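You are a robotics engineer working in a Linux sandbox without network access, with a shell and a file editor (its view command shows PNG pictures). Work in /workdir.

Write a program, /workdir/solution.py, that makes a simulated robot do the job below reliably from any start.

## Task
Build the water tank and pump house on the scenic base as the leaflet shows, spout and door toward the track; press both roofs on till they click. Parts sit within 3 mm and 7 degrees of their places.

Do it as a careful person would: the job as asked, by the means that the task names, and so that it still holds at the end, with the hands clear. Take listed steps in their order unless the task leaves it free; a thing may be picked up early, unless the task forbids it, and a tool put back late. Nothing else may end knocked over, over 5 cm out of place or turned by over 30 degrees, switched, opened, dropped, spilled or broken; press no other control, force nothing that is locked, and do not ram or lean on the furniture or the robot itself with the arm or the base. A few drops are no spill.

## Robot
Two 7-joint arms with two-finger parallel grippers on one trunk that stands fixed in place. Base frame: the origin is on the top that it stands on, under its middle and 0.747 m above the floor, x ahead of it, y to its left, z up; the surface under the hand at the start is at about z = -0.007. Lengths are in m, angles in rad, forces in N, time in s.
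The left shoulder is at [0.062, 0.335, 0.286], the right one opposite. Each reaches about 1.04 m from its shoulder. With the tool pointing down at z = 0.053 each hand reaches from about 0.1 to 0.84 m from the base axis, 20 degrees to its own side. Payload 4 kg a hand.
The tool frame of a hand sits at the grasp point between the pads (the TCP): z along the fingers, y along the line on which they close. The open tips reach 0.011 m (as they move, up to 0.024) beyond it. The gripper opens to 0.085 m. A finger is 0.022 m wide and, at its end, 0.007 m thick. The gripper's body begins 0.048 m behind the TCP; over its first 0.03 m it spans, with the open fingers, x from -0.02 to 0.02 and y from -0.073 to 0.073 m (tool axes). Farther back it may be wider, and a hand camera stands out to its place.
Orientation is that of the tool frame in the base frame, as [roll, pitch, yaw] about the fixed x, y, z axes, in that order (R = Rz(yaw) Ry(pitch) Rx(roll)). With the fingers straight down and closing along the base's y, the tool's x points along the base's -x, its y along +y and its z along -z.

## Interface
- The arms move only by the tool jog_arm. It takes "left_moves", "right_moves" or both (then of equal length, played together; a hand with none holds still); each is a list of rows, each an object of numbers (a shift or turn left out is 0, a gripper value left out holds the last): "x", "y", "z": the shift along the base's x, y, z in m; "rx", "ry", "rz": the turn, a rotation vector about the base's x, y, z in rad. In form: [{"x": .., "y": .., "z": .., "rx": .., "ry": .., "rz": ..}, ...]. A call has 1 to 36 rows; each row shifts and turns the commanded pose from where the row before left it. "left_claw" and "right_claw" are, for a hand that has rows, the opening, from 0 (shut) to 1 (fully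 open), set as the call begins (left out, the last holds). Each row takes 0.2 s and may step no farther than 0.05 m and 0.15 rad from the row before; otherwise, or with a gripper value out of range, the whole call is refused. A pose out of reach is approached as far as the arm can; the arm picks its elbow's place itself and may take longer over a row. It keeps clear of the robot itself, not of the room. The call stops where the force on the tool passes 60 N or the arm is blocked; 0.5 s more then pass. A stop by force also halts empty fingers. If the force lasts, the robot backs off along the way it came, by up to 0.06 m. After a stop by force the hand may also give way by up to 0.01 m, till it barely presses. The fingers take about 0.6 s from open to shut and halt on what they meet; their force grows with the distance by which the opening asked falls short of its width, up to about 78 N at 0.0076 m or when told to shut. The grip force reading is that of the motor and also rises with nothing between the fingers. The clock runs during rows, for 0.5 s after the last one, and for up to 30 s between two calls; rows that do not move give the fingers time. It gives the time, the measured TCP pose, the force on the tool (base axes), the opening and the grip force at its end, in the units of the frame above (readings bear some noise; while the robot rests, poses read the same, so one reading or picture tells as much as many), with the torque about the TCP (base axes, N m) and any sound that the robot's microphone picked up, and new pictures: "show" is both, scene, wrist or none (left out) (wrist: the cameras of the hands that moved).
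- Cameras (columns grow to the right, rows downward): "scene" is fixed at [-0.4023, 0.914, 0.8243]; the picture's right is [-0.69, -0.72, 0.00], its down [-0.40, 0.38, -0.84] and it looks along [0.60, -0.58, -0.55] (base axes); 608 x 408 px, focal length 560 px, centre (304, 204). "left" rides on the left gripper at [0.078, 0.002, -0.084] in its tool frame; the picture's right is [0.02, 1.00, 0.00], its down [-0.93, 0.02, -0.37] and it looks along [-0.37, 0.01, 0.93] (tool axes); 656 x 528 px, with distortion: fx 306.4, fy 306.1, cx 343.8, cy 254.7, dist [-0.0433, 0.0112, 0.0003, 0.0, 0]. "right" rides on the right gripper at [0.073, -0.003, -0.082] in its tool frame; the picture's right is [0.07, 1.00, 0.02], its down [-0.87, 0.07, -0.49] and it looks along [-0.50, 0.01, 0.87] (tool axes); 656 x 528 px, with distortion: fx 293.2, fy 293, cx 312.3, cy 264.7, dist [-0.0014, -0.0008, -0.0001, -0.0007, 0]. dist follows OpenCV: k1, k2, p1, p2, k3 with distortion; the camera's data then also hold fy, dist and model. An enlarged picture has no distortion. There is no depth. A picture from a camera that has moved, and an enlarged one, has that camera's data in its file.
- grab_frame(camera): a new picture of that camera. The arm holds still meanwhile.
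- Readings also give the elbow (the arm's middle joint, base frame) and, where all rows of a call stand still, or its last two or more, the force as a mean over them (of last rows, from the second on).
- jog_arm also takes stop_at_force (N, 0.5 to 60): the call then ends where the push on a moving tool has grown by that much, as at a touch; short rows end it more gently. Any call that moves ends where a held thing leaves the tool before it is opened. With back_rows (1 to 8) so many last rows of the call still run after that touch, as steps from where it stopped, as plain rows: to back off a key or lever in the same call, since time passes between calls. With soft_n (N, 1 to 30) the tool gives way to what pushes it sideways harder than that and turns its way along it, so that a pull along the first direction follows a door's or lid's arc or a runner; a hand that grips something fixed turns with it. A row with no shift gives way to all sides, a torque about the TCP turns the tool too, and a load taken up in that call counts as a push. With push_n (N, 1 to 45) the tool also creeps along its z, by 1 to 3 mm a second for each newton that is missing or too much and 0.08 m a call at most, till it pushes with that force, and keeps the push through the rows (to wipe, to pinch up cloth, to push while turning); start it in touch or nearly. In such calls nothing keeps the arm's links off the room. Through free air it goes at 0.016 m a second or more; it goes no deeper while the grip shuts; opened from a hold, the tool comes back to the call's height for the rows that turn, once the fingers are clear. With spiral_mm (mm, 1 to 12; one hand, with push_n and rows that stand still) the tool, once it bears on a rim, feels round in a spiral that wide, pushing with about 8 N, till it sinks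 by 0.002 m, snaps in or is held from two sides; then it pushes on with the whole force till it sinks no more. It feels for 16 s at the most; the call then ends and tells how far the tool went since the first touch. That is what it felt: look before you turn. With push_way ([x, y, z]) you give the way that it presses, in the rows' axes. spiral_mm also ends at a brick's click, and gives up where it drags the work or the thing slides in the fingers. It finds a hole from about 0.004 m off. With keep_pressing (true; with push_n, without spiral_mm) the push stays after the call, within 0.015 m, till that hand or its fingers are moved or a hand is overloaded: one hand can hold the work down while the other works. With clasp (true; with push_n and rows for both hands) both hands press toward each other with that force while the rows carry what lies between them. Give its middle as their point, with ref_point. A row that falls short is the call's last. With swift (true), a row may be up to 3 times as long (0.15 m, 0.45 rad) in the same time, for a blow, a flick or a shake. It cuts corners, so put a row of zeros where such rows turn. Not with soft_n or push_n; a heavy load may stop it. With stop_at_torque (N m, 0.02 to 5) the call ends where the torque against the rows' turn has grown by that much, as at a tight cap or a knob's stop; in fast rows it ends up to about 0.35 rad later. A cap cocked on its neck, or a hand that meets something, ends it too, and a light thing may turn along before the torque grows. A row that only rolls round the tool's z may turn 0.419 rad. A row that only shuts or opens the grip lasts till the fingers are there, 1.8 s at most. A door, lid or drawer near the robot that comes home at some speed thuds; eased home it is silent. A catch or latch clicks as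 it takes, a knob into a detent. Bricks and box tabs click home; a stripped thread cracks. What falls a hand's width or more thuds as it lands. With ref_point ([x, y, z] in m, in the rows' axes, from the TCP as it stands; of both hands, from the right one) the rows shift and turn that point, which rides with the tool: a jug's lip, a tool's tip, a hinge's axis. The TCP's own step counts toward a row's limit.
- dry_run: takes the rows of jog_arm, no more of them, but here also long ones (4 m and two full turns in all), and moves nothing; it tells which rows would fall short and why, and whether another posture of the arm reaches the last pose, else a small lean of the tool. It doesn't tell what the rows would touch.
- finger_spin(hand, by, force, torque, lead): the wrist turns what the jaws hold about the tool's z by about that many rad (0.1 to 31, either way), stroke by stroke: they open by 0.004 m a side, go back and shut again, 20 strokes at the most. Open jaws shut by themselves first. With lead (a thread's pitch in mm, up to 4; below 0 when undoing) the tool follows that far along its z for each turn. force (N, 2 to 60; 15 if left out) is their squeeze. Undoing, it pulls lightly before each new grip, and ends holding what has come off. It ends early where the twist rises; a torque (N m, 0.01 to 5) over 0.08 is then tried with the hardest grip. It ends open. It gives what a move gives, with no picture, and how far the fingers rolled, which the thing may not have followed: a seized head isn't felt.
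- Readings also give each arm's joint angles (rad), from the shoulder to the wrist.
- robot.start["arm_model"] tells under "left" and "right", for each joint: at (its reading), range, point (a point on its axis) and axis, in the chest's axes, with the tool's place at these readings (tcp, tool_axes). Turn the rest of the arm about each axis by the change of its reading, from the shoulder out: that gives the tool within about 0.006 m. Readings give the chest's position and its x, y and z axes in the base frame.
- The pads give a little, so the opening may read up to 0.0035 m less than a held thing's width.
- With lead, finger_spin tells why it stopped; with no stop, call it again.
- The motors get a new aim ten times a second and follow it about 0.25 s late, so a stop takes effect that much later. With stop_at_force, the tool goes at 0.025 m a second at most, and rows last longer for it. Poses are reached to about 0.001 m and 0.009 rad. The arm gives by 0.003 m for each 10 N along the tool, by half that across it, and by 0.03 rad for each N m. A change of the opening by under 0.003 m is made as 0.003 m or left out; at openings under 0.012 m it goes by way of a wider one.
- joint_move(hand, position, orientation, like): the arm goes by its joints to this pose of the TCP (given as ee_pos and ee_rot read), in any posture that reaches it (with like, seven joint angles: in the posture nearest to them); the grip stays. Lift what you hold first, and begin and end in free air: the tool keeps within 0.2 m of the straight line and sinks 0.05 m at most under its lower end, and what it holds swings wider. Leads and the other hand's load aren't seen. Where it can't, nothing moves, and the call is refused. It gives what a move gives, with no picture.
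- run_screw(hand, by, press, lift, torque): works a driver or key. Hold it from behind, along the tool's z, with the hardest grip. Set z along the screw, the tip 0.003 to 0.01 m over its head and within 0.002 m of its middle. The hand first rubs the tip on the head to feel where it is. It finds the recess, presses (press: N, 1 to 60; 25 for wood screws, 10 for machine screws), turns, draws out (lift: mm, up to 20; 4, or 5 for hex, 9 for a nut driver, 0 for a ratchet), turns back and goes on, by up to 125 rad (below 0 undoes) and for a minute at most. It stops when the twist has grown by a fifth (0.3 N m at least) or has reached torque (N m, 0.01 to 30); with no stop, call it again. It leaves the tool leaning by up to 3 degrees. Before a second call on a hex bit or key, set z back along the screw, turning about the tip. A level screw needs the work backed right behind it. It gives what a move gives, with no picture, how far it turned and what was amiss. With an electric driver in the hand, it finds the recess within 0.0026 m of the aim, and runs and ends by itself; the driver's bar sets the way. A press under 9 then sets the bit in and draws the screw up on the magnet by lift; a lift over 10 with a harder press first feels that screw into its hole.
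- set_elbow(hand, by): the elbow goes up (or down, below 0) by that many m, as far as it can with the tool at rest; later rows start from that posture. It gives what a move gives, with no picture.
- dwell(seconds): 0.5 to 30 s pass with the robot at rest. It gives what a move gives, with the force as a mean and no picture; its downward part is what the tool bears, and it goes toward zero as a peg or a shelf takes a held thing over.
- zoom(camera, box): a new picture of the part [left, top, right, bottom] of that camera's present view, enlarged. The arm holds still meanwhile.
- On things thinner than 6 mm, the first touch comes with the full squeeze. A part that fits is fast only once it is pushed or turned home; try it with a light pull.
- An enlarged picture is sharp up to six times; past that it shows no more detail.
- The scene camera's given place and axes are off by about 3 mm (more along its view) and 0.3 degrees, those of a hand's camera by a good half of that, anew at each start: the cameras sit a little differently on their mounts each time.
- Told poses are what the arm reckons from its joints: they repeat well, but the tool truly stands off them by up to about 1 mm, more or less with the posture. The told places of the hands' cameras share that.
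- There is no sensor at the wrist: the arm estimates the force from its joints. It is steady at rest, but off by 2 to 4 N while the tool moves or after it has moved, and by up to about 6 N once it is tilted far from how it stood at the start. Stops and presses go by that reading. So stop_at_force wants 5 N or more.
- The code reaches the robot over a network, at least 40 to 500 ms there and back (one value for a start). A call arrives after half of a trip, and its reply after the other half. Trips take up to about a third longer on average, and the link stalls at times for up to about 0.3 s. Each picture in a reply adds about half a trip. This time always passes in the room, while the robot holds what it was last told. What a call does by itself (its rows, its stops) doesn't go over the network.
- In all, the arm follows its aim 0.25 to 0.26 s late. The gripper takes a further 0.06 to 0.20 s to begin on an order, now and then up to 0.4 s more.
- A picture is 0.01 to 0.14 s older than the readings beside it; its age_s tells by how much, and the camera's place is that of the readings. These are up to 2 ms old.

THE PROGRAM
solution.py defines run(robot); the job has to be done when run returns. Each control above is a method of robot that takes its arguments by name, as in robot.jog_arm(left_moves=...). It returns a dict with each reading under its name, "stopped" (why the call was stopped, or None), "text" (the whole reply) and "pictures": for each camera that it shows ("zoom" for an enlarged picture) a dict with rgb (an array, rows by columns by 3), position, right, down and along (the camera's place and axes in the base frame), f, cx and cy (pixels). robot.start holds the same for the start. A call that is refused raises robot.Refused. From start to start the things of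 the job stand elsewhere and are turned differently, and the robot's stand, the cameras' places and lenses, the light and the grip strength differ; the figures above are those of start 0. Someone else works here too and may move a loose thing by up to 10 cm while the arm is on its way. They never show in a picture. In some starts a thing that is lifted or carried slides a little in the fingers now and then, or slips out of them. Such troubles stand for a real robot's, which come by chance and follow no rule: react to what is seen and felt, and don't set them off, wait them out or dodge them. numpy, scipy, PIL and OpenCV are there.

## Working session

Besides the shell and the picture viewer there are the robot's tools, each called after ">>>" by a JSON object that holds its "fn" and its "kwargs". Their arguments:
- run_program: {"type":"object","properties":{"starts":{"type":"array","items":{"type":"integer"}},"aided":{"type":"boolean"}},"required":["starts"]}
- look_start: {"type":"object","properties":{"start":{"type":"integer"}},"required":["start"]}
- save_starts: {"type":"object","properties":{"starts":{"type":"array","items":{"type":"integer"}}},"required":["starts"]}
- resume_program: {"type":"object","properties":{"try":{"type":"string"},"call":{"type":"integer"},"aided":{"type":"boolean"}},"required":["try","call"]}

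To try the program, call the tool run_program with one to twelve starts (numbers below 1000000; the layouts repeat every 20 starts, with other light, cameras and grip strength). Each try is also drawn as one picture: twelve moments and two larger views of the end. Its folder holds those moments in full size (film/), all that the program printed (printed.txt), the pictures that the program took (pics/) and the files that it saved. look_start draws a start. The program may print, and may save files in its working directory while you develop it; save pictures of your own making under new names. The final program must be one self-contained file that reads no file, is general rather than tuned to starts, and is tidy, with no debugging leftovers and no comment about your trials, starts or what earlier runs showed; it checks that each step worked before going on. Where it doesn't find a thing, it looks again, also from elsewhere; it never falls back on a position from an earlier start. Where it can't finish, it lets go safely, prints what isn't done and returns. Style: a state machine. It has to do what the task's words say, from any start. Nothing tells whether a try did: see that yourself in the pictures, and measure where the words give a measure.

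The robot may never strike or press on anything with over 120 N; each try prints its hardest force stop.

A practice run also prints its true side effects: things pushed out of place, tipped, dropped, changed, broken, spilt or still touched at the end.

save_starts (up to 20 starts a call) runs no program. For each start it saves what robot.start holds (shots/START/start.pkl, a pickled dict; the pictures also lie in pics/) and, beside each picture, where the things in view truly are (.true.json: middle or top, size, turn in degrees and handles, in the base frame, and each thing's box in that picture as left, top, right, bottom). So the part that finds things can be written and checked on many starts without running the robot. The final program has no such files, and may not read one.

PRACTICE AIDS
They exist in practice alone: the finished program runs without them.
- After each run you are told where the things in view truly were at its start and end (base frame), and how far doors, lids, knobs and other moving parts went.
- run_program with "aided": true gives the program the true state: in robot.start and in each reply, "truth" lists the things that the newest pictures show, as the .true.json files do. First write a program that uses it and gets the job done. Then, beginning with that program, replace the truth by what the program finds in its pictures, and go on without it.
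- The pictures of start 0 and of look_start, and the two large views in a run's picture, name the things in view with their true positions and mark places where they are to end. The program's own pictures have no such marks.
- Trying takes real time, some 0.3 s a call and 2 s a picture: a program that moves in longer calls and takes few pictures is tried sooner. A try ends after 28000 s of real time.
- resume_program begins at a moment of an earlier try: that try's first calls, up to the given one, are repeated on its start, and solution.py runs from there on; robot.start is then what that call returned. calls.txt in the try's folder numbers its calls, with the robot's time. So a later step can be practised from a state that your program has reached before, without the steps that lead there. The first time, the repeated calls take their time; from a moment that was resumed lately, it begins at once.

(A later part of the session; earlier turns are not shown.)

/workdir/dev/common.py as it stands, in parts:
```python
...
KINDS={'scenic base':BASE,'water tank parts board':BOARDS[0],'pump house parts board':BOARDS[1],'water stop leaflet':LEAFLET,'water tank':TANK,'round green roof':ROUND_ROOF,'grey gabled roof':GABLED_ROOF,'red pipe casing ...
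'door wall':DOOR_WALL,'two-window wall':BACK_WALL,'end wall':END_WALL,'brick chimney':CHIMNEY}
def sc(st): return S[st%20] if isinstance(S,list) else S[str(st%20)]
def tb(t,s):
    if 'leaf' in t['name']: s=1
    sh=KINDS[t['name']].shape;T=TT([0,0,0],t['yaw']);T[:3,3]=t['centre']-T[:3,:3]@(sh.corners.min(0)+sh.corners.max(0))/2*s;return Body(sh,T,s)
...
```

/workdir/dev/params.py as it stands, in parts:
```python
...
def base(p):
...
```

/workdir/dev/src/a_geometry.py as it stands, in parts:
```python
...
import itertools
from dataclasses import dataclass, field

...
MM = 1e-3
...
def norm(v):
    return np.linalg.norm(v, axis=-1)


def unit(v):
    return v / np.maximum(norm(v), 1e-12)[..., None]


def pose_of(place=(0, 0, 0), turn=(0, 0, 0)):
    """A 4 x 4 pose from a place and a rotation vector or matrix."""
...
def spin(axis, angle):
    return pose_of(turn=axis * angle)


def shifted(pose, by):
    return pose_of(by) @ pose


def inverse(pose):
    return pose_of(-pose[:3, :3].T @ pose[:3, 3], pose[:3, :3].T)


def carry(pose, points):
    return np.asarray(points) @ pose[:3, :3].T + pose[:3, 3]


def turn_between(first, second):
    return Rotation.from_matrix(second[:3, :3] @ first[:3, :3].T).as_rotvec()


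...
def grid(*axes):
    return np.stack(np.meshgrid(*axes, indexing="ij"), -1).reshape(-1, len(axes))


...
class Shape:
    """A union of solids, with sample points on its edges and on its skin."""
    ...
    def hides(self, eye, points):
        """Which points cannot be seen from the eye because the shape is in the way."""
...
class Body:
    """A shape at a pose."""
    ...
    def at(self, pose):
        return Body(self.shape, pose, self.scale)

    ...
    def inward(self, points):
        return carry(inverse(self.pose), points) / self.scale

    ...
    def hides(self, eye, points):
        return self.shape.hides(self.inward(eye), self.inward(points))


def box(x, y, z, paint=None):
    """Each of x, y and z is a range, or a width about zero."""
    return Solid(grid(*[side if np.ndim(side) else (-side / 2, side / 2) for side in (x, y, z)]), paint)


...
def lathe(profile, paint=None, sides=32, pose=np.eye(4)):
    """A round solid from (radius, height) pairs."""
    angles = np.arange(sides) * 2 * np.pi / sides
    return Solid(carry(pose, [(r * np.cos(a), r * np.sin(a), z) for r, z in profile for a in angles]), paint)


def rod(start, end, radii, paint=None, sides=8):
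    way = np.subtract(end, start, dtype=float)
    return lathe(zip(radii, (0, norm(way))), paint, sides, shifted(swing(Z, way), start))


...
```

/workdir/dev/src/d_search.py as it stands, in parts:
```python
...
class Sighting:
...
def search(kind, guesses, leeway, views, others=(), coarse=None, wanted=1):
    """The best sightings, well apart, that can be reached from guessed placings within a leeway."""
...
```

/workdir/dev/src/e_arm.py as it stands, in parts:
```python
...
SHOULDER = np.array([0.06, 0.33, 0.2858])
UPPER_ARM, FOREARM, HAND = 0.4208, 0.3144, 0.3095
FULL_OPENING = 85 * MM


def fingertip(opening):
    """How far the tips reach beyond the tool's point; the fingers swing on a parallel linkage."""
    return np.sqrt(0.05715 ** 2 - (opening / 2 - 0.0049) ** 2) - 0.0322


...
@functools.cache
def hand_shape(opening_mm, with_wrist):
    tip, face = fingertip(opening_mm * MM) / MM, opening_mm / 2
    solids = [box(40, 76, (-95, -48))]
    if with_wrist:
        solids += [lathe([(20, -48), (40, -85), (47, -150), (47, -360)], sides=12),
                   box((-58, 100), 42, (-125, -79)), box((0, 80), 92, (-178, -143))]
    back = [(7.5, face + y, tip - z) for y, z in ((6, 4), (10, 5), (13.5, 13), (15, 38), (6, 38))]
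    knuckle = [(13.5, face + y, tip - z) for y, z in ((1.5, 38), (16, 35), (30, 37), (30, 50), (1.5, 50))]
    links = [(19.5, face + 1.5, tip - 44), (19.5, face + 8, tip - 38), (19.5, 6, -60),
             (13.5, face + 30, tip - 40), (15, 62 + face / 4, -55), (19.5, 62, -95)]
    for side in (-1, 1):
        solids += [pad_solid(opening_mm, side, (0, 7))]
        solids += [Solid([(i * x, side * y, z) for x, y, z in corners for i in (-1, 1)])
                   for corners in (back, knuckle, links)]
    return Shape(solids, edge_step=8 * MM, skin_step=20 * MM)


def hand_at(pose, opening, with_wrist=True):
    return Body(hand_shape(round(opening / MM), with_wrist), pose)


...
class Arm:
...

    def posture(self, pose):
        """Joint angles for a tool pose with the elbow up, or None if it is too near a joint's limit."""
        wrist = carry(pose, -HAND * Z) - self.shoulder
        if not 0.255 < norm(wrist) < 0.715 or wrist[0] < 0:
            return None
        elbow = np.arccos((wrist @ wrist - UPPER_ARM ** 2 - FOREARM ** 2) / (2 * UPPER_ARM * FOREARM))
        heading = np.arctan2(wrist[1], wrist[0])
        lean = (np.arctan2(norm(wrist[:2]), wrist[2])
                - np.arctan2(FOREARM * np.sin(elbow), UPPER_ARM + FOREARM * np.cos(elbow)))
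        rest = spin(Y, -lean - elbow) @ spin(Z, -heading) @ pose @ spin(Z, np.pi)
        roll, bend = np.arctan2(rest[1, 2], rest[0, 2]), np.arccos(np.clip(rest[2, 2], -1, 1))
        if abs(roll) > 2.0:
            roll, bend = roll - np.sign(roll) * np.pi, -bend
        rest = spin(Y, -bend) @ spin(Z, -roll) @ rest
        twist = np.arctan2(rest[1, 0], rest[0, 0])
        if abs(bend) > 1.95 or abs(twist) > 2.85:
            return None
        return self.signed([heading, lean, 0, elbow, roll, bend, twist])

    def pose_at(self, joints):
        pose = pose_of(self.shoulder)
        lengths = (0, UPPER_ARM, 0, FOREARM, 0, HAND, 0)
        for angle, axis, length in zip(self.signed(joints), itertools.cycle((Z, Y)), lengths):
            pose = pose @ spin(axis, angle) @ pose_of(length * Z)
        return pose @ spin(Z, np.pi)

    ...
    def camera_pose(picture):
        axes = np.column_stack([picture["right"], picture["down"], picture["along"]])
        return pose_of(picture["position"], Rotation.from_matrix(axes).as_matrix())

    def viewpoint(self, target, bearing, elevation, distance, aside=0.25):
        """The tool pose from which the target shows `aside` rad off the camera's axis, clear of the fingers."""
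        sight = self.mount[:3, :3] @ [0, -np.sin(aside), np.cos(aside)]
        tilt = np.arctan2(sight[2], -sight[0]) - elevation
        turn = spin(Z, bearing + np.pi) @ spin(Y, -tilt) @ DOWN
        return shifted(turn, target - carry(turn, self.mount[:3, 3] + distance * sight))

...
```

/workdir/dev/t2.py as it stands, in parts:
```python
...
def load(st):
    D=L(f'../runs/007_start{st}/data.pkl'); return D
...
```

```bash
cd /workdir && python3 -c "
import json
d=json.load(open('shots/0/pics/000_scene.true.json'))
print({k:(v if k!='things' else None) for k,v in d.items()})
for t in d['things']: print(t)
"; ls runs; cat dev/t2.py | head -30; cat dev/scales.json; cat runs/007_start34/calls.txt | head -20
```

```text
{'time_s': 0.0, 'things': None}
{'name': 'scenic base', 'centre': [0.367, 0.012, 0.019], 'size': [0.26, 0.148, 0.052], 'yaw': -85.0, 'tilt': 0, 'foot_top_z': [-0.007, 0.045], 'box': [294, 187, 401, 253]}
{'name': 'red pipe casing', 'centre': [0.2, 0.379, 0.016], 'size': [0.017, 0.017, 0.048], 'yaw': -131.0, 'tilt': 0, 'foot_top_z': [-0.007, 0.04], 'box': [283, 309, 292, 333]}
{'name': 'timber frame', 'centre': [0.272, 0.374, 0.022], 'size': [0.008, 0.048, 0.048], 'yaw': 96.0, 'tilt': 0, 'foot_top_z': [-0.002, 0.046], 'box': [256, 286, 276, 314]}
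{'name': 'timber frame', 'centre': [0.269, 0.34, 0.022], 'size': [0.008, 0.048, 0.048], 'yaw': 95.0, 'tilt': 0, 'foot_top_z': [-0.002, 0.046], 'box': [270, 279, 289, 305]}
{'name': 'tank platform', 'centre': [0.32, 0.415, 0.004], 'size': [0.051, 0.054, 0.011], 'yaw': 17.0, 'tilt': 0, 'foot_top_z': [-0.002, 0.01], 'box': [219, 292, 254, 318]}
{'name': 'water tank', 'centre': [0.342, 0.306, 0.02], 'size': [0.048, 0.065, 0.044], 'yaw': 113.0, 'tilt': 0, 'foot_top_z': [-0.002, 0.043], 'box': [256, 257, 283, 285]}
{'name': 'white model ladder', 'centre': [0.277, 0.233, 0.045], 'size': [0.011, 0.012, 0.093], 'yaw': -85.0, 'tilt': 0, 'foot_top_z': [-0.002, 0.091], 'box': [309, 243, 316, 277]}
{'name': 'door wall', 'centre': [0.285, -0.224, 0.015], 'size': [0.041, 0.004, 0.033], 'yaw': -115.0, 'tilt': 0, 'foot_top_z': [-0.002, 0.031], 'box': [422, 187, 438, 200]}
{'name': 'two-window wall', 'centre': [0.326, -0.211, 0.015], 'size': [0.041, 0.004, 0.033], 'yaw': 23.0, 'tilt': 0, 'foot_top_z': [-0.002, 0.031], 'box': [407, 183, 423, 197]}
{'name': 'end wall', 'centre': [0.306, -0.316, 0.015], 'size': [0.03, 0.004, 0.033], 'yaw': 48.0, 'tilt': 0, 'foot_top_z': [-0.002, 0.031], 'box': [437, 174, 449, 184]}
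{'name': 'end wall', 'centre': [0.319, -0.34, 0.015], 'size': [0.03, 0.004, 0.033], 'yaw': 5.0, 'tilt': 0, 'foot_top_z': [-0.002, 0.031], 'box': [439, 167, 450, 174]}
{'name': 'brick chimney', 'centre': [0.408, -0.327, 0.009], 'size': [0.012, 0.012, 0.021], 'yaw': -1.0, 'tilt': 0, 'foot_top_z': [-0.002, 0.019], 'box': [413, 162, 419, 171]}
{'name': 'round green roof', 'centre': [0.379, 0.232, 0.012], 'size': [0.053, 0.053, 0.028], 'yaw': 11.0, 'tilt': 0, 'foot_top_z': [-0.002, 0.026], 'box': [271, 246, 293, 261]}
{'name': 'grey gabled roof', 'centre': [0.413, -0.234, 0.01], 'size': [0.054, 0.045, 0.024], 'yaw': -172.0, 'tilt': 0, 'foot_top_z': [-0.002, 0.022], 'box': [383, 171, 407, 185]}
{'name': 'water stop leaflet', 'centre': [0.594, -0.038, 0.125], 'size': [0.42, 0.193, 0.265], 'yaw': -84.0, 'tilt': 0, 'foot_top_z': [-0.007, 0.258], 'box': [225, 86, 371, 228]}
{'name': 'water tank parts board', 'centre': [0.313, 0.308, 0.0], 'size': [0.219, 0.163, 0.014], 'yaw': -85.0, 'tilt': 0, 'foot_top_z': [-0.007, 0.007], 'box': [215, 253, 335, 332]}
002_start1
003_start0
004_start0
005_start6
006_start22
006_start34
007_start22
007_start30
007_start34
007_start45
from dv import *
from src.e_arm import *
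import params as M, json
S=json.load(open('scales.json'))
def load(st):
    D=L(f'../runs/007_start{st}/data.pkl'); return D
def W(d): return View(d['rgb'],d['pose'],d['focal'],d['centre'])
if __name__=='__main__':
  ims=[]
  for st,n in((34,'l'),(22,'r')):
    D=load(st)
    for k in (0,2):
        d=D[f'{n}pads{k}'];w=d['opening']/MM;tip=fingertip(d['opening'])/MM
        sh=Shape([box(22,(j*w/2,j*(w/2+7)),(tip-37.5,tip)) for j in(-1,1)])
        ims.append(draw(W(d),[Body(sh,d['tool'])],.5))
  sheet(ims,2)
[0.9278, 0.9783, 1.0214, 1.0074, 1.0321, 1.0179, 1.0183, 1.0179, 0.9962, 0.9643, 0.925, 1.0606, 0.9962, 0.9686, 0.9423, 0.9468, 0.9282, 0.9359, 1.0214, 0.9249]1 1.2 s dwell
2 1.4 s grab_frame
3 2.9 s dwell
4 3.1 s grab_frame
5 6.7 s joint_move
6 8.0 s dwell
7 13.7 s joint_move
8 15.0 s dwell
9 15.3 s zoom
10 15.7 s zoom
11 16.2 s zoom
12 16.6 s zoom
13 20.1 s joint_move
14 21.4 s dwell
15 21.6 s zoom
16 22.0 s zoom
17 22.4 s zoom
18 22.9 s zoom
19 29.6 s joint_move
20 30.9 s dwell
```

View /workdir/start0/pics/000_scene.png

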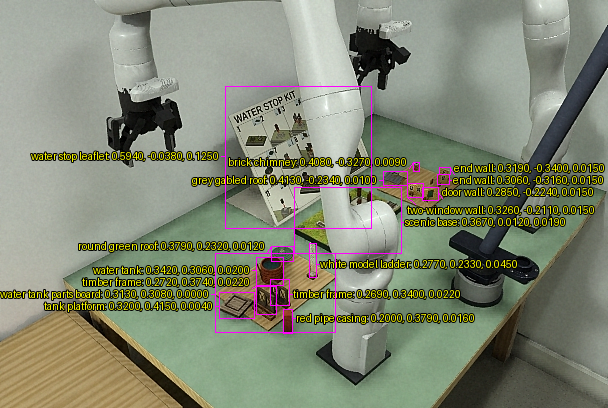

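```bash
cd /workdir/dev && df -h /workdir | tail -1 && du -sh ../runs && ls ../runs/007_start34/pics | head -5 && python3 - <<'E'
import pickle
s=pickle.load(open('../shots/0/start.pkl','rb'))
print([k for k in s]); print([j['range'] for j in s['arm_model']['left']['joints']] if 'joints' in s['arm_model']['left'] else s['arm_model']['left'])
E
cat > src/f_scene.py <<'E'
from src.e_arm import *  # DEV


# ---------------------------------------------------------------------------------------------
# The leaflet's steps, and what is known of the things on the table
# ---------------------------------------------------------------------------------------------

@dataclass(eq=False)
class Step:
    """A part goes `depth` mm deep into its seat, till its foot is at `place` on another thing."""
    kind: Kind
    place: tuple
    depth: float
    on: Kind = BASE
    turn: float = 0.0
    clicks: bool = False


STEPS = (
    Step(CASING, (*TOWER, 0), 7),
    Step(FRAME, (*TOWER - (22, 0), 0), 7),
    Step(FRAME, (*TOWER + (22, 0), 0), 7),
    Step(PLATFORM, (*TOWER, 47), 5),
    Step(TANK, (0, 0, 8.4), 4, on=PLATFORM),
    Step(ROUND_ROOF, (0, 0, 42), 6, on=TANK, clicks=True),
    Step(LADDER, (*TOWER + (38.3, 0), 0), 7),
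    Step(DOOR_WALL, (*HOUSE - (0, 18.5), 0), 36),
    Step(BACK_WALL, (*HOUSE + (0, 18.5), 0), 36),
    Step(END_WALL, (*HOUSE - (24.5, 0), 0), 36, turn=np.pi / 2),
    Step(END_WALL, (*HOUSE + (24.5, 0), 0), 36, turn=np.pi / 2),
    Step(GABLED_ROOF, (*HOUSE, 31.2), 5, clicks=True),
    Step(CHIMNEY, (0, 0, 20.7), 5, on=GABLED_ROOF),
)

TABLE_HEIGHT, SIDE_LIMIT = -0.007, 0.56
TRUNK = Body(Shape([box((-100, 130), 120, (0, 160)), lathe([(45, 0), (45, 800)], sides=12)]
                   + [solid for y in (-330, 330) for solid in (rod((60, y, 0), (60, y, 350), (55, 55), sides=12),
                                                               box((-10, 130), (y - 70, y + 70), (-10, 5)))],
                   8 * MM, 10 * MM), np.eye(4))
UNSEEN_BACK = Body(Shape([box((500, 800), 600, (0, 280))], 10 * MM, 15 * MM), np.eye(4))


class Obstacles:
    """Bodies to keep clear of, on a table."""

    def __init__(self, bodies, table):
        self.bodies, self.table = bodies, table
        self.clouds = [body.cloud for body in bodies]

    def clearance(self, body, limit):
        """How far a body is from the nearest of them, up to a limit."""
        corners, shape = body.corners, body.shape
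        gaps = [limit, corners[:, 2].min() - self.table, SIDE_LIMIT - np.abs(corners[:, 1]).max()]
        low, high = shape.corners.min(0) - limit, shape.corners.max(0) + limit
        for other, cloud in zip(self.bodies, self.clouds):
            outer = body.inward(other.corners)
            if (outer.max(0) > low).all() and (outer.min(0) < high).all():
                points = body.inward(cloud)
                points = points[((points > low) & (points < high)).all(1)]
                gaps.append(shape.gap(points).min(initial=1) * body.scale)
        return min(gaps)

    def hidden_share(self, eye, points):
        return np.any([body.hides(eye, points) for body in self.bodies], 0).mean()


@dataclass(eq=False)
class Thing:
    """A thing on the table.  While it has no body, it is sought, first of all near `last_seen`."""
    kind: Kind
    body: Body = None
    last_seen: np.ndarray = None
    seated: bool = False

    def lose(self):
        self.body, self.last_seen = None, self.body.middle

    def turned_like(self, pose):
        """The body, turned by its symmetry to lie nearest to a pose."""
        twins = [self.body.pose @ turn for turn in self.kind.symmetries]
        return self.body.at(min(twins, key=lambda twin: norm(turn_between(twin, pose))))


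class Scene:
    def __init__(self):
        self.base, self.leaflet = Thing(BASE), Thing(LEAFLET)
        self.boards = [Thing(kind) for kind in BOARDS]
        self.parts = [Thing(step.kind) for step in STEPS]
        self.things = [self.base, self.leaflet, *self.boards,
                       *sorted(self.parts, key=lambda part: -part.kind.shape.area)]
        self.scale, self.table = 1.0, TABLE_HEIGHT

    @property
    def loose(self):
        return [part for part in self.parts if part.body and not part.seated]

    def bodies(self, *but):
        return [thing.body for thing in self.things if thing.body and thing not in but]

    def obstacles(self, *but, hands=()):
        unseen = [] if self.leaflet.body else [UNSEEN_BACK]
        return Obstacles([TRUNK, *unseen, *self.bodies(*but), *hands], self.table)

    def support(self, step):
        return next(thing for thing in self.things if thing.kind is step.on)

    def seat(self, step):
        """The step's part as it is to stand."""
        place = pose_of(np.multiply(step.place, MM * self.scale), step.turn * Z)
        return Body(step.kind.shape, self.support(step).body.pose @ place, self.scale)

    def move_build(self, motion):
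        """Moves the base with all that is seated on it."""
        for thing in self.things:
            if thing.seated or thing is self.base:
                thing.body = thing.body.at(motion @ thing.body.pose)

    def ground(self, middle, half, count):
        """Random places round a middle, on the table, the boards or the base."""
        places = np.c_[middle[:2] + RANDOM.uniform(-half, half, (count, 2)), np.full(count, self.table)]
        for thing, thickness in ((self.base, 20 * MM), *zip(self.boards, (6 * MM,) * 2)):
            if thing.body:
                places[thing.body.gap(places + 2 * MM * Z) < 0, 2] += thickness * self.scale
        return places

    def sight(self, thing, guesses, leeway, views):
        """The best sighting of a thing from some guessed placings."""
        sightings = search(thing.kind, np.reshape(guesses, (-1, 4, 4)), leeway, views, self.bodies(thing))
        log("sight", thing, sightings, views)  # LOG
        return sightings[0] if sightings else Sighting(thing.body, 0.0)
E
cat > src/g_plan.py <<'E'
from src.f_scene import *  # DEV


# ---------------------------------------------------------------------------------------------
# Planning grips, viewpoints and ways.  Costs count like millimetres of clearance given up.
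# ---------------------------------------------------------------------------------------------

ROOMY, TIGHTEST = 4 * MM, 0.3 * MM
TAKING_GAPS = ((6 * MM, 0.0), (4 * MM, 0.3), (2.5 * MM, 0.6))
LEAVING_GAPS = ((2.5 * MM, 0.0),)


@dataclass
class Grip:
    """The tool's pose in a part's frame, with the fingers shut to `width` and opened to `opening`."""
    tool: np.ndarray
    width: float
    cost: float
    opening: float = FULL_OPENING


@dataclass
class Plan:
    """An arm takes a part; with a `meeting` pose it holds the part there for the other arm."""
    arm: Arm
    grip: Grip
    cost: float
    meeting: np.ndarray = None


@functools.cache
def grips_on(kind, scale):
    grips = []
    depths, offsets = ((7, 0), (4, 0.8), (1.5, 2.5)), ((0, 0), (5, 1), (-5, 1))
    for pinch, side, angle in itertools.product(kind.pinches, (1, -1), np.radians(range(0, 360, 15))):
        across, width = side * pinch.axis, pinch.width * MM * scale
        ahead = carry(spin(across, angle), X if across[2] else -Z)
        middle = pose_of(np.multiply(pinch.point, MM * scale), np.c_[np.cross(across, ahead), across, ahead])
        grips += [Grip(middle @ pose_of((offset * MM, 0, depth * MM - fingertip(width))), width,
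                       pinch.cost + shallow + aside)
                  for depth, shallow in depths for offset, aside in offsets]
    return grips


def lean_cost(upward):
    """The cost of a hand's lean, from the upward part of the tool's z."""
    return 3 * np.arccos(np.clip(-upward, -1, 1)) ** 2


class Station:
    """A part at a place where an arm is to take it or to leave it."""

    def __init__(self, arm, kind, body, obstacles, gaps, in_air=False):
        self.arm, self.kind, self.body, self.obstacles, self.gaps = arm, kind, body, obstacles, gaps
        self.in_air = in_air
        self.itself = Obstacles([body], -1.0)
        self.grips = grips_on(kind, body.scale)
        self.turns = np.array(kind.symmetries)
        upward = np.array([grip.tool[:3, 2] for grip in self.grips]) @ (body.pose @ self.turns)[:, 2, :3].T
        self.least_costs = self.lean_cost(upward.min(1))

    def lean_cost(self, upward):
        return 0.1 * lean_cost(upward) if self.in_air else np.where(upward < -0.45, lean_cost(upward), np.inf)

    def adapt(self, grip):
        """The cheapest of a grip's symmetric twins, with an opening and its cost here; None if none will do."""
        best = None
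        for cost, k in sorted((self.effort(grip, turn), k) for k, turn in enumerate(self.turns)):
            for gap, narrow in self.gaps:
                if cost + narrow < (best.cost if best else np.inf):
                    twin = Grip(self.turns[k] @ grip.tool, grip.width, cost + narrow, grip.width + 2 * gap)
                    twin.cost += self.crowding(twin)
                    if twin.cost < (best.cost if best else np.inf):
                        best = twin
        return best

    def effort(self, grip, turn):
        tool = self.body.pose @ turn @ grip.tool
        cost = float(self.lean_cost(tool[2, 2]))
        for pose in (shifted(tool, 0.05 * Z), tool @ pose_of(-STANDOFF * Z), tool):
            if cost == np.inf or (joints := self.arm.posture(pose)) is None:
                return np.inf
        return cost + 0.04 * joints[6] ** 2 + 5 * max(0, abs(joints[6]) - 2.5)

    def crowding(self, grip):
        tool, gap = self.body.pose @ grip.tool, ROOMY
        backs = [-tool[:3, 2] * back * MM for back in (0, 15, 35)]
        ups = [] if self.in_air or tool[2, 2] < -0.99 else [Z * up * MM for up in (10, 25)]
        hands = [hand_at(shifted(tool, by), grip.opening) for by in backs + ups]
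        trials = [(self.obstacles, hand) for hand in (hand_at(tool, grip.width), *hands)]
        for obstacles, hand in trials + [(self.itself, hands[0])]:
            if (gap := obstacles.clearance(hand, gap)) < TIGHTEST:
                return np.inf
        eye = (tool @ self.arm.mount)[:3, 3]
        return ((ROOMY - gap) / MM) ** 2 / 2 + self.obstacles.hidden_share(eye, self.body.middle[None])

    def choices(self, count):
        """The cheapest few grips that will do."""
        order = np.argsort(self.least_costs + [grip.cost for grip in self.grips])
        adapted = (replace(twin, cost=twin.cost + self.grips[k].cost) for k in order
                   if self.least_costs[k] < np.inf and (twin := self.adapt(self.grips[k])))
        return list(itertools.islice(adapted, count))


def plan_direct(source, seat, ceiling=20.0):
    """The cheapest grip with which one arm both takes and seats a part."""
    best, bounds = None, source.least_costs + seat.least_costs + [grip.cost for grip in source.grips]
    for k in np.argsort(bounds):
        if bounds[k] >= ceiling:
            break
        grip = source.grips[k]
        if (leaving := seat.adapt(grip)) and (taking := source.adapt(grip)):
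            cost = grip.cost + taking.cost + leaving.cost
            if cost < ceiling:
                best, ceiling = Plan(source.arm, taking, cost), cost - 0.3
    return best


def plan_handover(source, seat):
    """A grip for one arm, and a pose in which it leaves room for a grip with which the other seats the part."""
    givers = source.choices(40)
    takers = [replace(grip, tool=turn @ grip.tool) for grip in seat.choices(40 * bool(givers))
              for turn in seat.turns[::max(1, len(seat.turns) // 4)]]
    pairs = []
    for giver in givers:
        hand = Obstacles([hand_at(giver.tool, giver.opening, fine=True)], -1.0)
        for taker in takers:
            gap = hand.clearance(hand_at(taker.tool, taker.width + 8 * MM), 2 * ROOMY)
            if gap > 2 * MM:
                pairs.append((giver.cost + taker.cost + (2 * ROOMY - gap) / MM, giver, taker))
    for cost, giver, taker in sorted(pairs, key=lambda pair: pair[0])[:40]:
        meeting = meeting_pose(source.body, ((source.arm, giver), (seat.arm, taker)), source.obstacles)
        if meeting is not None:
            return Plan(source.arm, giver, cost, meeting)
    return None


def meeting_pose(body, holds, obstacles):
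    """A pose of a part in the air in which two arms, each from its own side, can hold it with ease."""
    def ease(pose):
        tools = [(arm, pose @ grip.tool) for arm, grip in holds]
        return sum(-arm.side * tool[1, 2] - 0.5 * tool[2, 2] for arm, tool in tools)

    poses = [pose_of(MEETING_PLACE - turn @ body.shape.middle, turn)
             for turn in Rotation.random(600, random_state=RANDOM).as_matrix()]
    for pose in sorted(poses, key=ease, reverse=True)[:100]:
        hands = [(arm, pose @ grip.tool @ pose_of(-back * Z)) for arm, grip in holds for back in (0, 2 * STANDOFF)]
        if (all(arm.posture(tool, spare=0.15) is not None for arm, tool in hands)
                and all(obstacles.clearance(hand_at(tool, FULL_OPENING), 0.02) >= 0.02 for _, tool in hands)):
            return pose
    return None


def viewpoints(arm, points, distance, elevations, obstacles, eyes=()):
    """Tool poses for looking at some points, the best first: a free sight from elsewhere than the other eyes."""
    target, rated = points.mean(0), []
    for bearing, elevation in grid(np.arange(0, 6.2, 0.3) + RANDOM.uniform(0, 0.3), elevations):
        pose = arm.viewpoint(target, bearing, elevation, distance)
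        joints = arm.posture(pose)
        if joints is None or obstacles.clearance(hand_at(pose, FULL_OPENING), 0.035) < 0.035:
            continue
        eye = (pose @ arm.mount)[:3, 3]
        apart = min([norm(np.cross(unit(eye - target), unit(other - target))) for other in eyes], default=0)
        across = max(0, 0.15 - arm.side * carry(pose, -HAND * Z)[1])
        merit = apart - 2 * obstacles.hidden_share(eye, points) - 0.05 * norm(joints - arm.joints) - 3 * across
        rated.append((merit, pose))
    return [pose for _, pose in sorted(rated, key=lambda entry: -entry[0])]


def raised_way(arm, goal, obstacles, load=None):
    """The arm's pose and the goal, raised just so far that the swing between them is clear; or None."""
    start, room = arm.pose, 15 * MM
    movers = [arm.hand] + [load] * bool(load)
    for level in np.arange(min(start[2, 3], goal[2, 3]), 0.45, 0.015):
        ends = [shifted(pose, Z * max(0, level - pose[2, 3])) for pose in (start, goal)]
        first, last = arm.joints if level <= start[2, 3] else arm.posture(ends[0]), arm.posture(ends[1])
        if first is None or last is None:
            continue
        count = 3 + int(norm(ends[1][:3, 3] - ends[0][:3, 3]) / 0.02 + norm(last - first) / 0.3)
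        motions = (arm.pose_at(joints) @ inverse(start) for joints in np.roll(np.linspace(first, last, count), 1, 0))
        if all(obstacles.clearance(body.at(motion @ body.pose), room) >= room
               for motion in motions for body in movers):
            return ends
    return None
E
python3 - <<'E'
import re
p='src/e_arm.py';t=open(p).read()
t=t.replace('''FULL_OPENING = 85 * MM
''','''FULL_OPENING = 85 * MM
STANDOFF = 45 * MM
MEETING_PLACE = np.array([0.36, 0.0, 0.26])
''')
t=t.replace('def hand_shape(opening_mm, with_wrist):','def hand_shape(opening_mm, with_wrist, fine):')
t=t.replace('''    return Shape(solids, edge_step=8 * MM, skin_step=20 * MM)''','''    return Shape(solids, 2 * MM, 6 * MM) if fine else Shape(solids, 30 * MM, 20 * MM)''')
t=t.replace('''def hand_at(pose, opening, with_wrist=True):
    return Body(hand_shape(round(opening / MM), with_wrist), pose)''','''def hand_at(pose, opening, with_wrist=True, fine=False):
    return Body(hand_shape(round(opening / MM), with_wrist, fine), pose)''')
t=t.replace('''    def posture(self, pose):''','''    def posture(self, pose, spare=0.0):''')
t=t.replace('''if not 0.255 < norm(wrist) < 0.715 or''','''if not 0.255 + 0.1 * spare < norm(wrist) < 0.715 or''')
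t=t.replace('''        if abs(bend) > 1.95 or abs(twist) > 2.85:
''','''        if abs(bend) > 1.95 - spare or abs(twist) > 2.85 - spare or abs(roll) > 2.0 - spare or lean < -0.4:
''')
open(p,'w').write(t)
p='src/a_geometry.py';t=open(p).read()
t=t.replace('from dataclasses import dataclass, field','from dataclasses import dataclass, field, replace\nfrom enum import Enum, auto')
open(p,'w').write(t)
E
cat > plantest.py <<'E'
from common import *
from src.g_plan import *
class FA(Arm):
    def __init__(s,name):
        st=pickle.load(open('../shots/0/start.pkl','rb'));s.name=name;s.side=1 if name=='left' else -1;s.shoulder=SHOULDER*[1,s.side,1];s.reply=dict(st)
        s.mount=inverse(s.pose)@s.camera_pose(st['pictures'][name])
def truth(st):
    T={}
    for f in glob.glob(f'../shots/{st}/pics/*.true.json'):
        for t in json.load(open(f))['things']: T[t['name'],tuple(t['centre'])]=t
    return list(T.values())
def scene_of(st):
    S=Scene();s=S.scale=sc(st)
    for t in truth(st):
        th=next(x for x in S.things if x.kind is KINDS[t['name']] and not x.body);th.body=tb(t,s)
    S.table=S.base.body.pose[2,3]-.02*s
    return S
arms=[FA('left'),FA('right')]
if __name__=='__main__':
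  for st in map(int,sys.argv[1:]):
    S=scene_of(st);out=[];t0=time.time()
    for step in STEPS:
        part=next(p for p in S.parts if p.kind is step.kind and not p.seated);seat=S.seat(step)
        if part.body:
            arm=arms[int(part.body.middle[1]<0)];ob=S.obstacles(part)
            se=Station(arm,part.kind,seat,ob,LEAVING_GAPS)
            p=plan_direct(Station(arm,part.kind,part.body,ob,TAKING_GAPS),se)
            if p:
                g=p.grip;tip=carry(g.tool,fingertip(g.width)*Z)/MM/S.scale
                out.append('%s c%.1f w%d+%d z%d o%d t%d'%(part.kind.name.split()[-1][:4],p.cost,round(g.width/MM/S.scale),round((g.opening-g.width)/MM),round(tip[2]),round(norm(tip[:2])),round(np.degrees(np.arccos(-g.tool[2,2])))))
            else: out.append(part.kind.name+' NONE')
        part.body,part.seated=seat,True
    print(st,'%.0fs'%(time.time()-t0),' | '.join(out))
E
python3 plantest.py 0 1 2 3
```

```text
/dev/vda        252G  2.1G   80G   3% /
576M	../runs
000_left.json
000_left.png
000_right.json
000_right.png
000_scene.json
['stopped', 'text', 't', 'left_ee_pos', 'left_ee_rot', 'left_force', 'left_moment', 'left_width', 'left_grasp_force', 'left_joint angles', 'left_elbow', 'right_ee_pos', 'right_ee_rot', 'right_force', 'right_moment', 'right_width', 'right_grasp_force', 'right_joint angles', 'right_elbow', 'chest position', 'chest axes', 'pictures', 'arm_model']
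{'at': [0.32114, 0.50772, 0.97354, 1.39591, -0.41661, 1.45281, -2.50088], 'range': [[-3.05433, 3.05433], [-2.19911, 2.19911], [-3.05433, 3.05433], [0.03491, 2.53073], [-3.05433, 3.05433], [-2.04204, 2.04204], [-3.05433, 3.05433]], 'point': [[0.06, 0.33, -0.1283], [0.0617, 0.3351, 0.0], [0.1608, 0.3089, 0.1839], [0.261, 0.2717, 0.3652], [0.4303, 0.3905, 0.3382], [0.5148, 0.4532, 0.3258], [0.5149, 0.4531, 0.1583]], 'axis': [[0.0, 0.0, -1.0], [0.3157, 0.9489, 0.0], [0.4613, -0.1535, 0.8739], [-0.5081, 0.7617, 0.402], [0.7965, 0.5932, -0.1172], [-0.5973, 0.802, 0.0001], [0.0004, 0.0004, -1.0]], 'slides': [False, False, False, False, False, False, False], 'tcp': [0.515, 0.4532, 0.0163], 'tool_axes': [[-1.0, 0.0005, -0.0004], [0.0005, 1.0, 0.0004], [0.0004, 0.0004, -1.0]]}
0 20s casi c2.6 w18+12 z36 o4 t30 | fram c2.9 w5+12 z40 o26 t0 | fram c3.3 w5+12 z39 o24 t15 | plat c1.9 w58+12 z4 o0 t0 | tank c1.9 w52+12 z28 o0 t0 | roof c1.8 w14+12 z22 o0 t0 | ladd c2.2 w13+12 z84 o5 t0 | wall c1.5 w4+8 z23 o0 t0 | wall c1.2 w4+12 z23 o0 t0 | wall c3.8 w4+8 z23 o0 t0 | wall c3.3 w4+12 z23 o0 t0 | roof c1.7 w17+12 z20 o0 t0 | chim c1.3 w13+12 z10 o0 t0
1 11s casi c1.3 w18+12 z36 o2 t15 | fram c1.3 w52+12 z38 o0 t0 | fram c1.1 w52+12 z38 o0 t0 | plat c1.1 w55+12 z1 o0 t0 | tank c1.5 w52+12 z29 o0 t0 | roof c1.6 w14+12 z19 o0 t0 | ladd c2.0 w13+12 z85 o5 t0 | wall c1.4 w4+12 z24 o0 t0 | wall c1.4 w4+12 z24 o0 t0 | wall c1.8 w4+12 z24 o0 t0 | wall c6.7 w4+12 z24 o2 t15 | roof c1.6 w17+12 z20 o0 t0 | chim c1.0 w13+12 z11 o0 t0
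2 18s casi c3.4 w18+12 z37 o3 t30 | fram c3.6 w5+12 z40 o24 t15 | fram c3.6 w5+12 z40 o24 t15 | plat c1.5 w58+12 z2 o0 t0 | tank c1.7 w52+12 z29 o0 t0 | roof c1.4 w14+12 z20 o0 t0 | ladd c2.8 w13+12 z84 o3 t15 | wall c1.5 w4+12 z24 o0 t0 | wall c1.6 w4+12 z24 o0 t0 | wall c1.6 w4+12 z24 o0 t0 | wall c1.6 w4+12 z24 o0 t0 | roof c2.0 w17+12 z18 o0 t0 | chim c1.5 w13+12 z11 o0 t0
3 26s casi c12.6 w18+5 z43 o5 t15 | fram c3.6 w5+12 z40 o24 t15 | fram c3.6 w5+12 z40 o24 t15 | plat c3.1 w58+12 z5 o0 t0 | tank c1.8 w52+12 z29 o0 t0 | roof c1.4 w14+12 z20 o0 t0 | ladd c2.2 w13+12 z85 o5 t0 | wall c1.5 w4+12 z24 o0 t0 | wall c1.5 w4+12 z24 o0 t0 | wall c1.5 w4+12 z24 o0 t0 | wall c1.5 w4+12 z24 o0 t0 | roof c2.0 w17+12 z18 o0 t0 | chim c1.3 w13+12 z11 o0 t0
```

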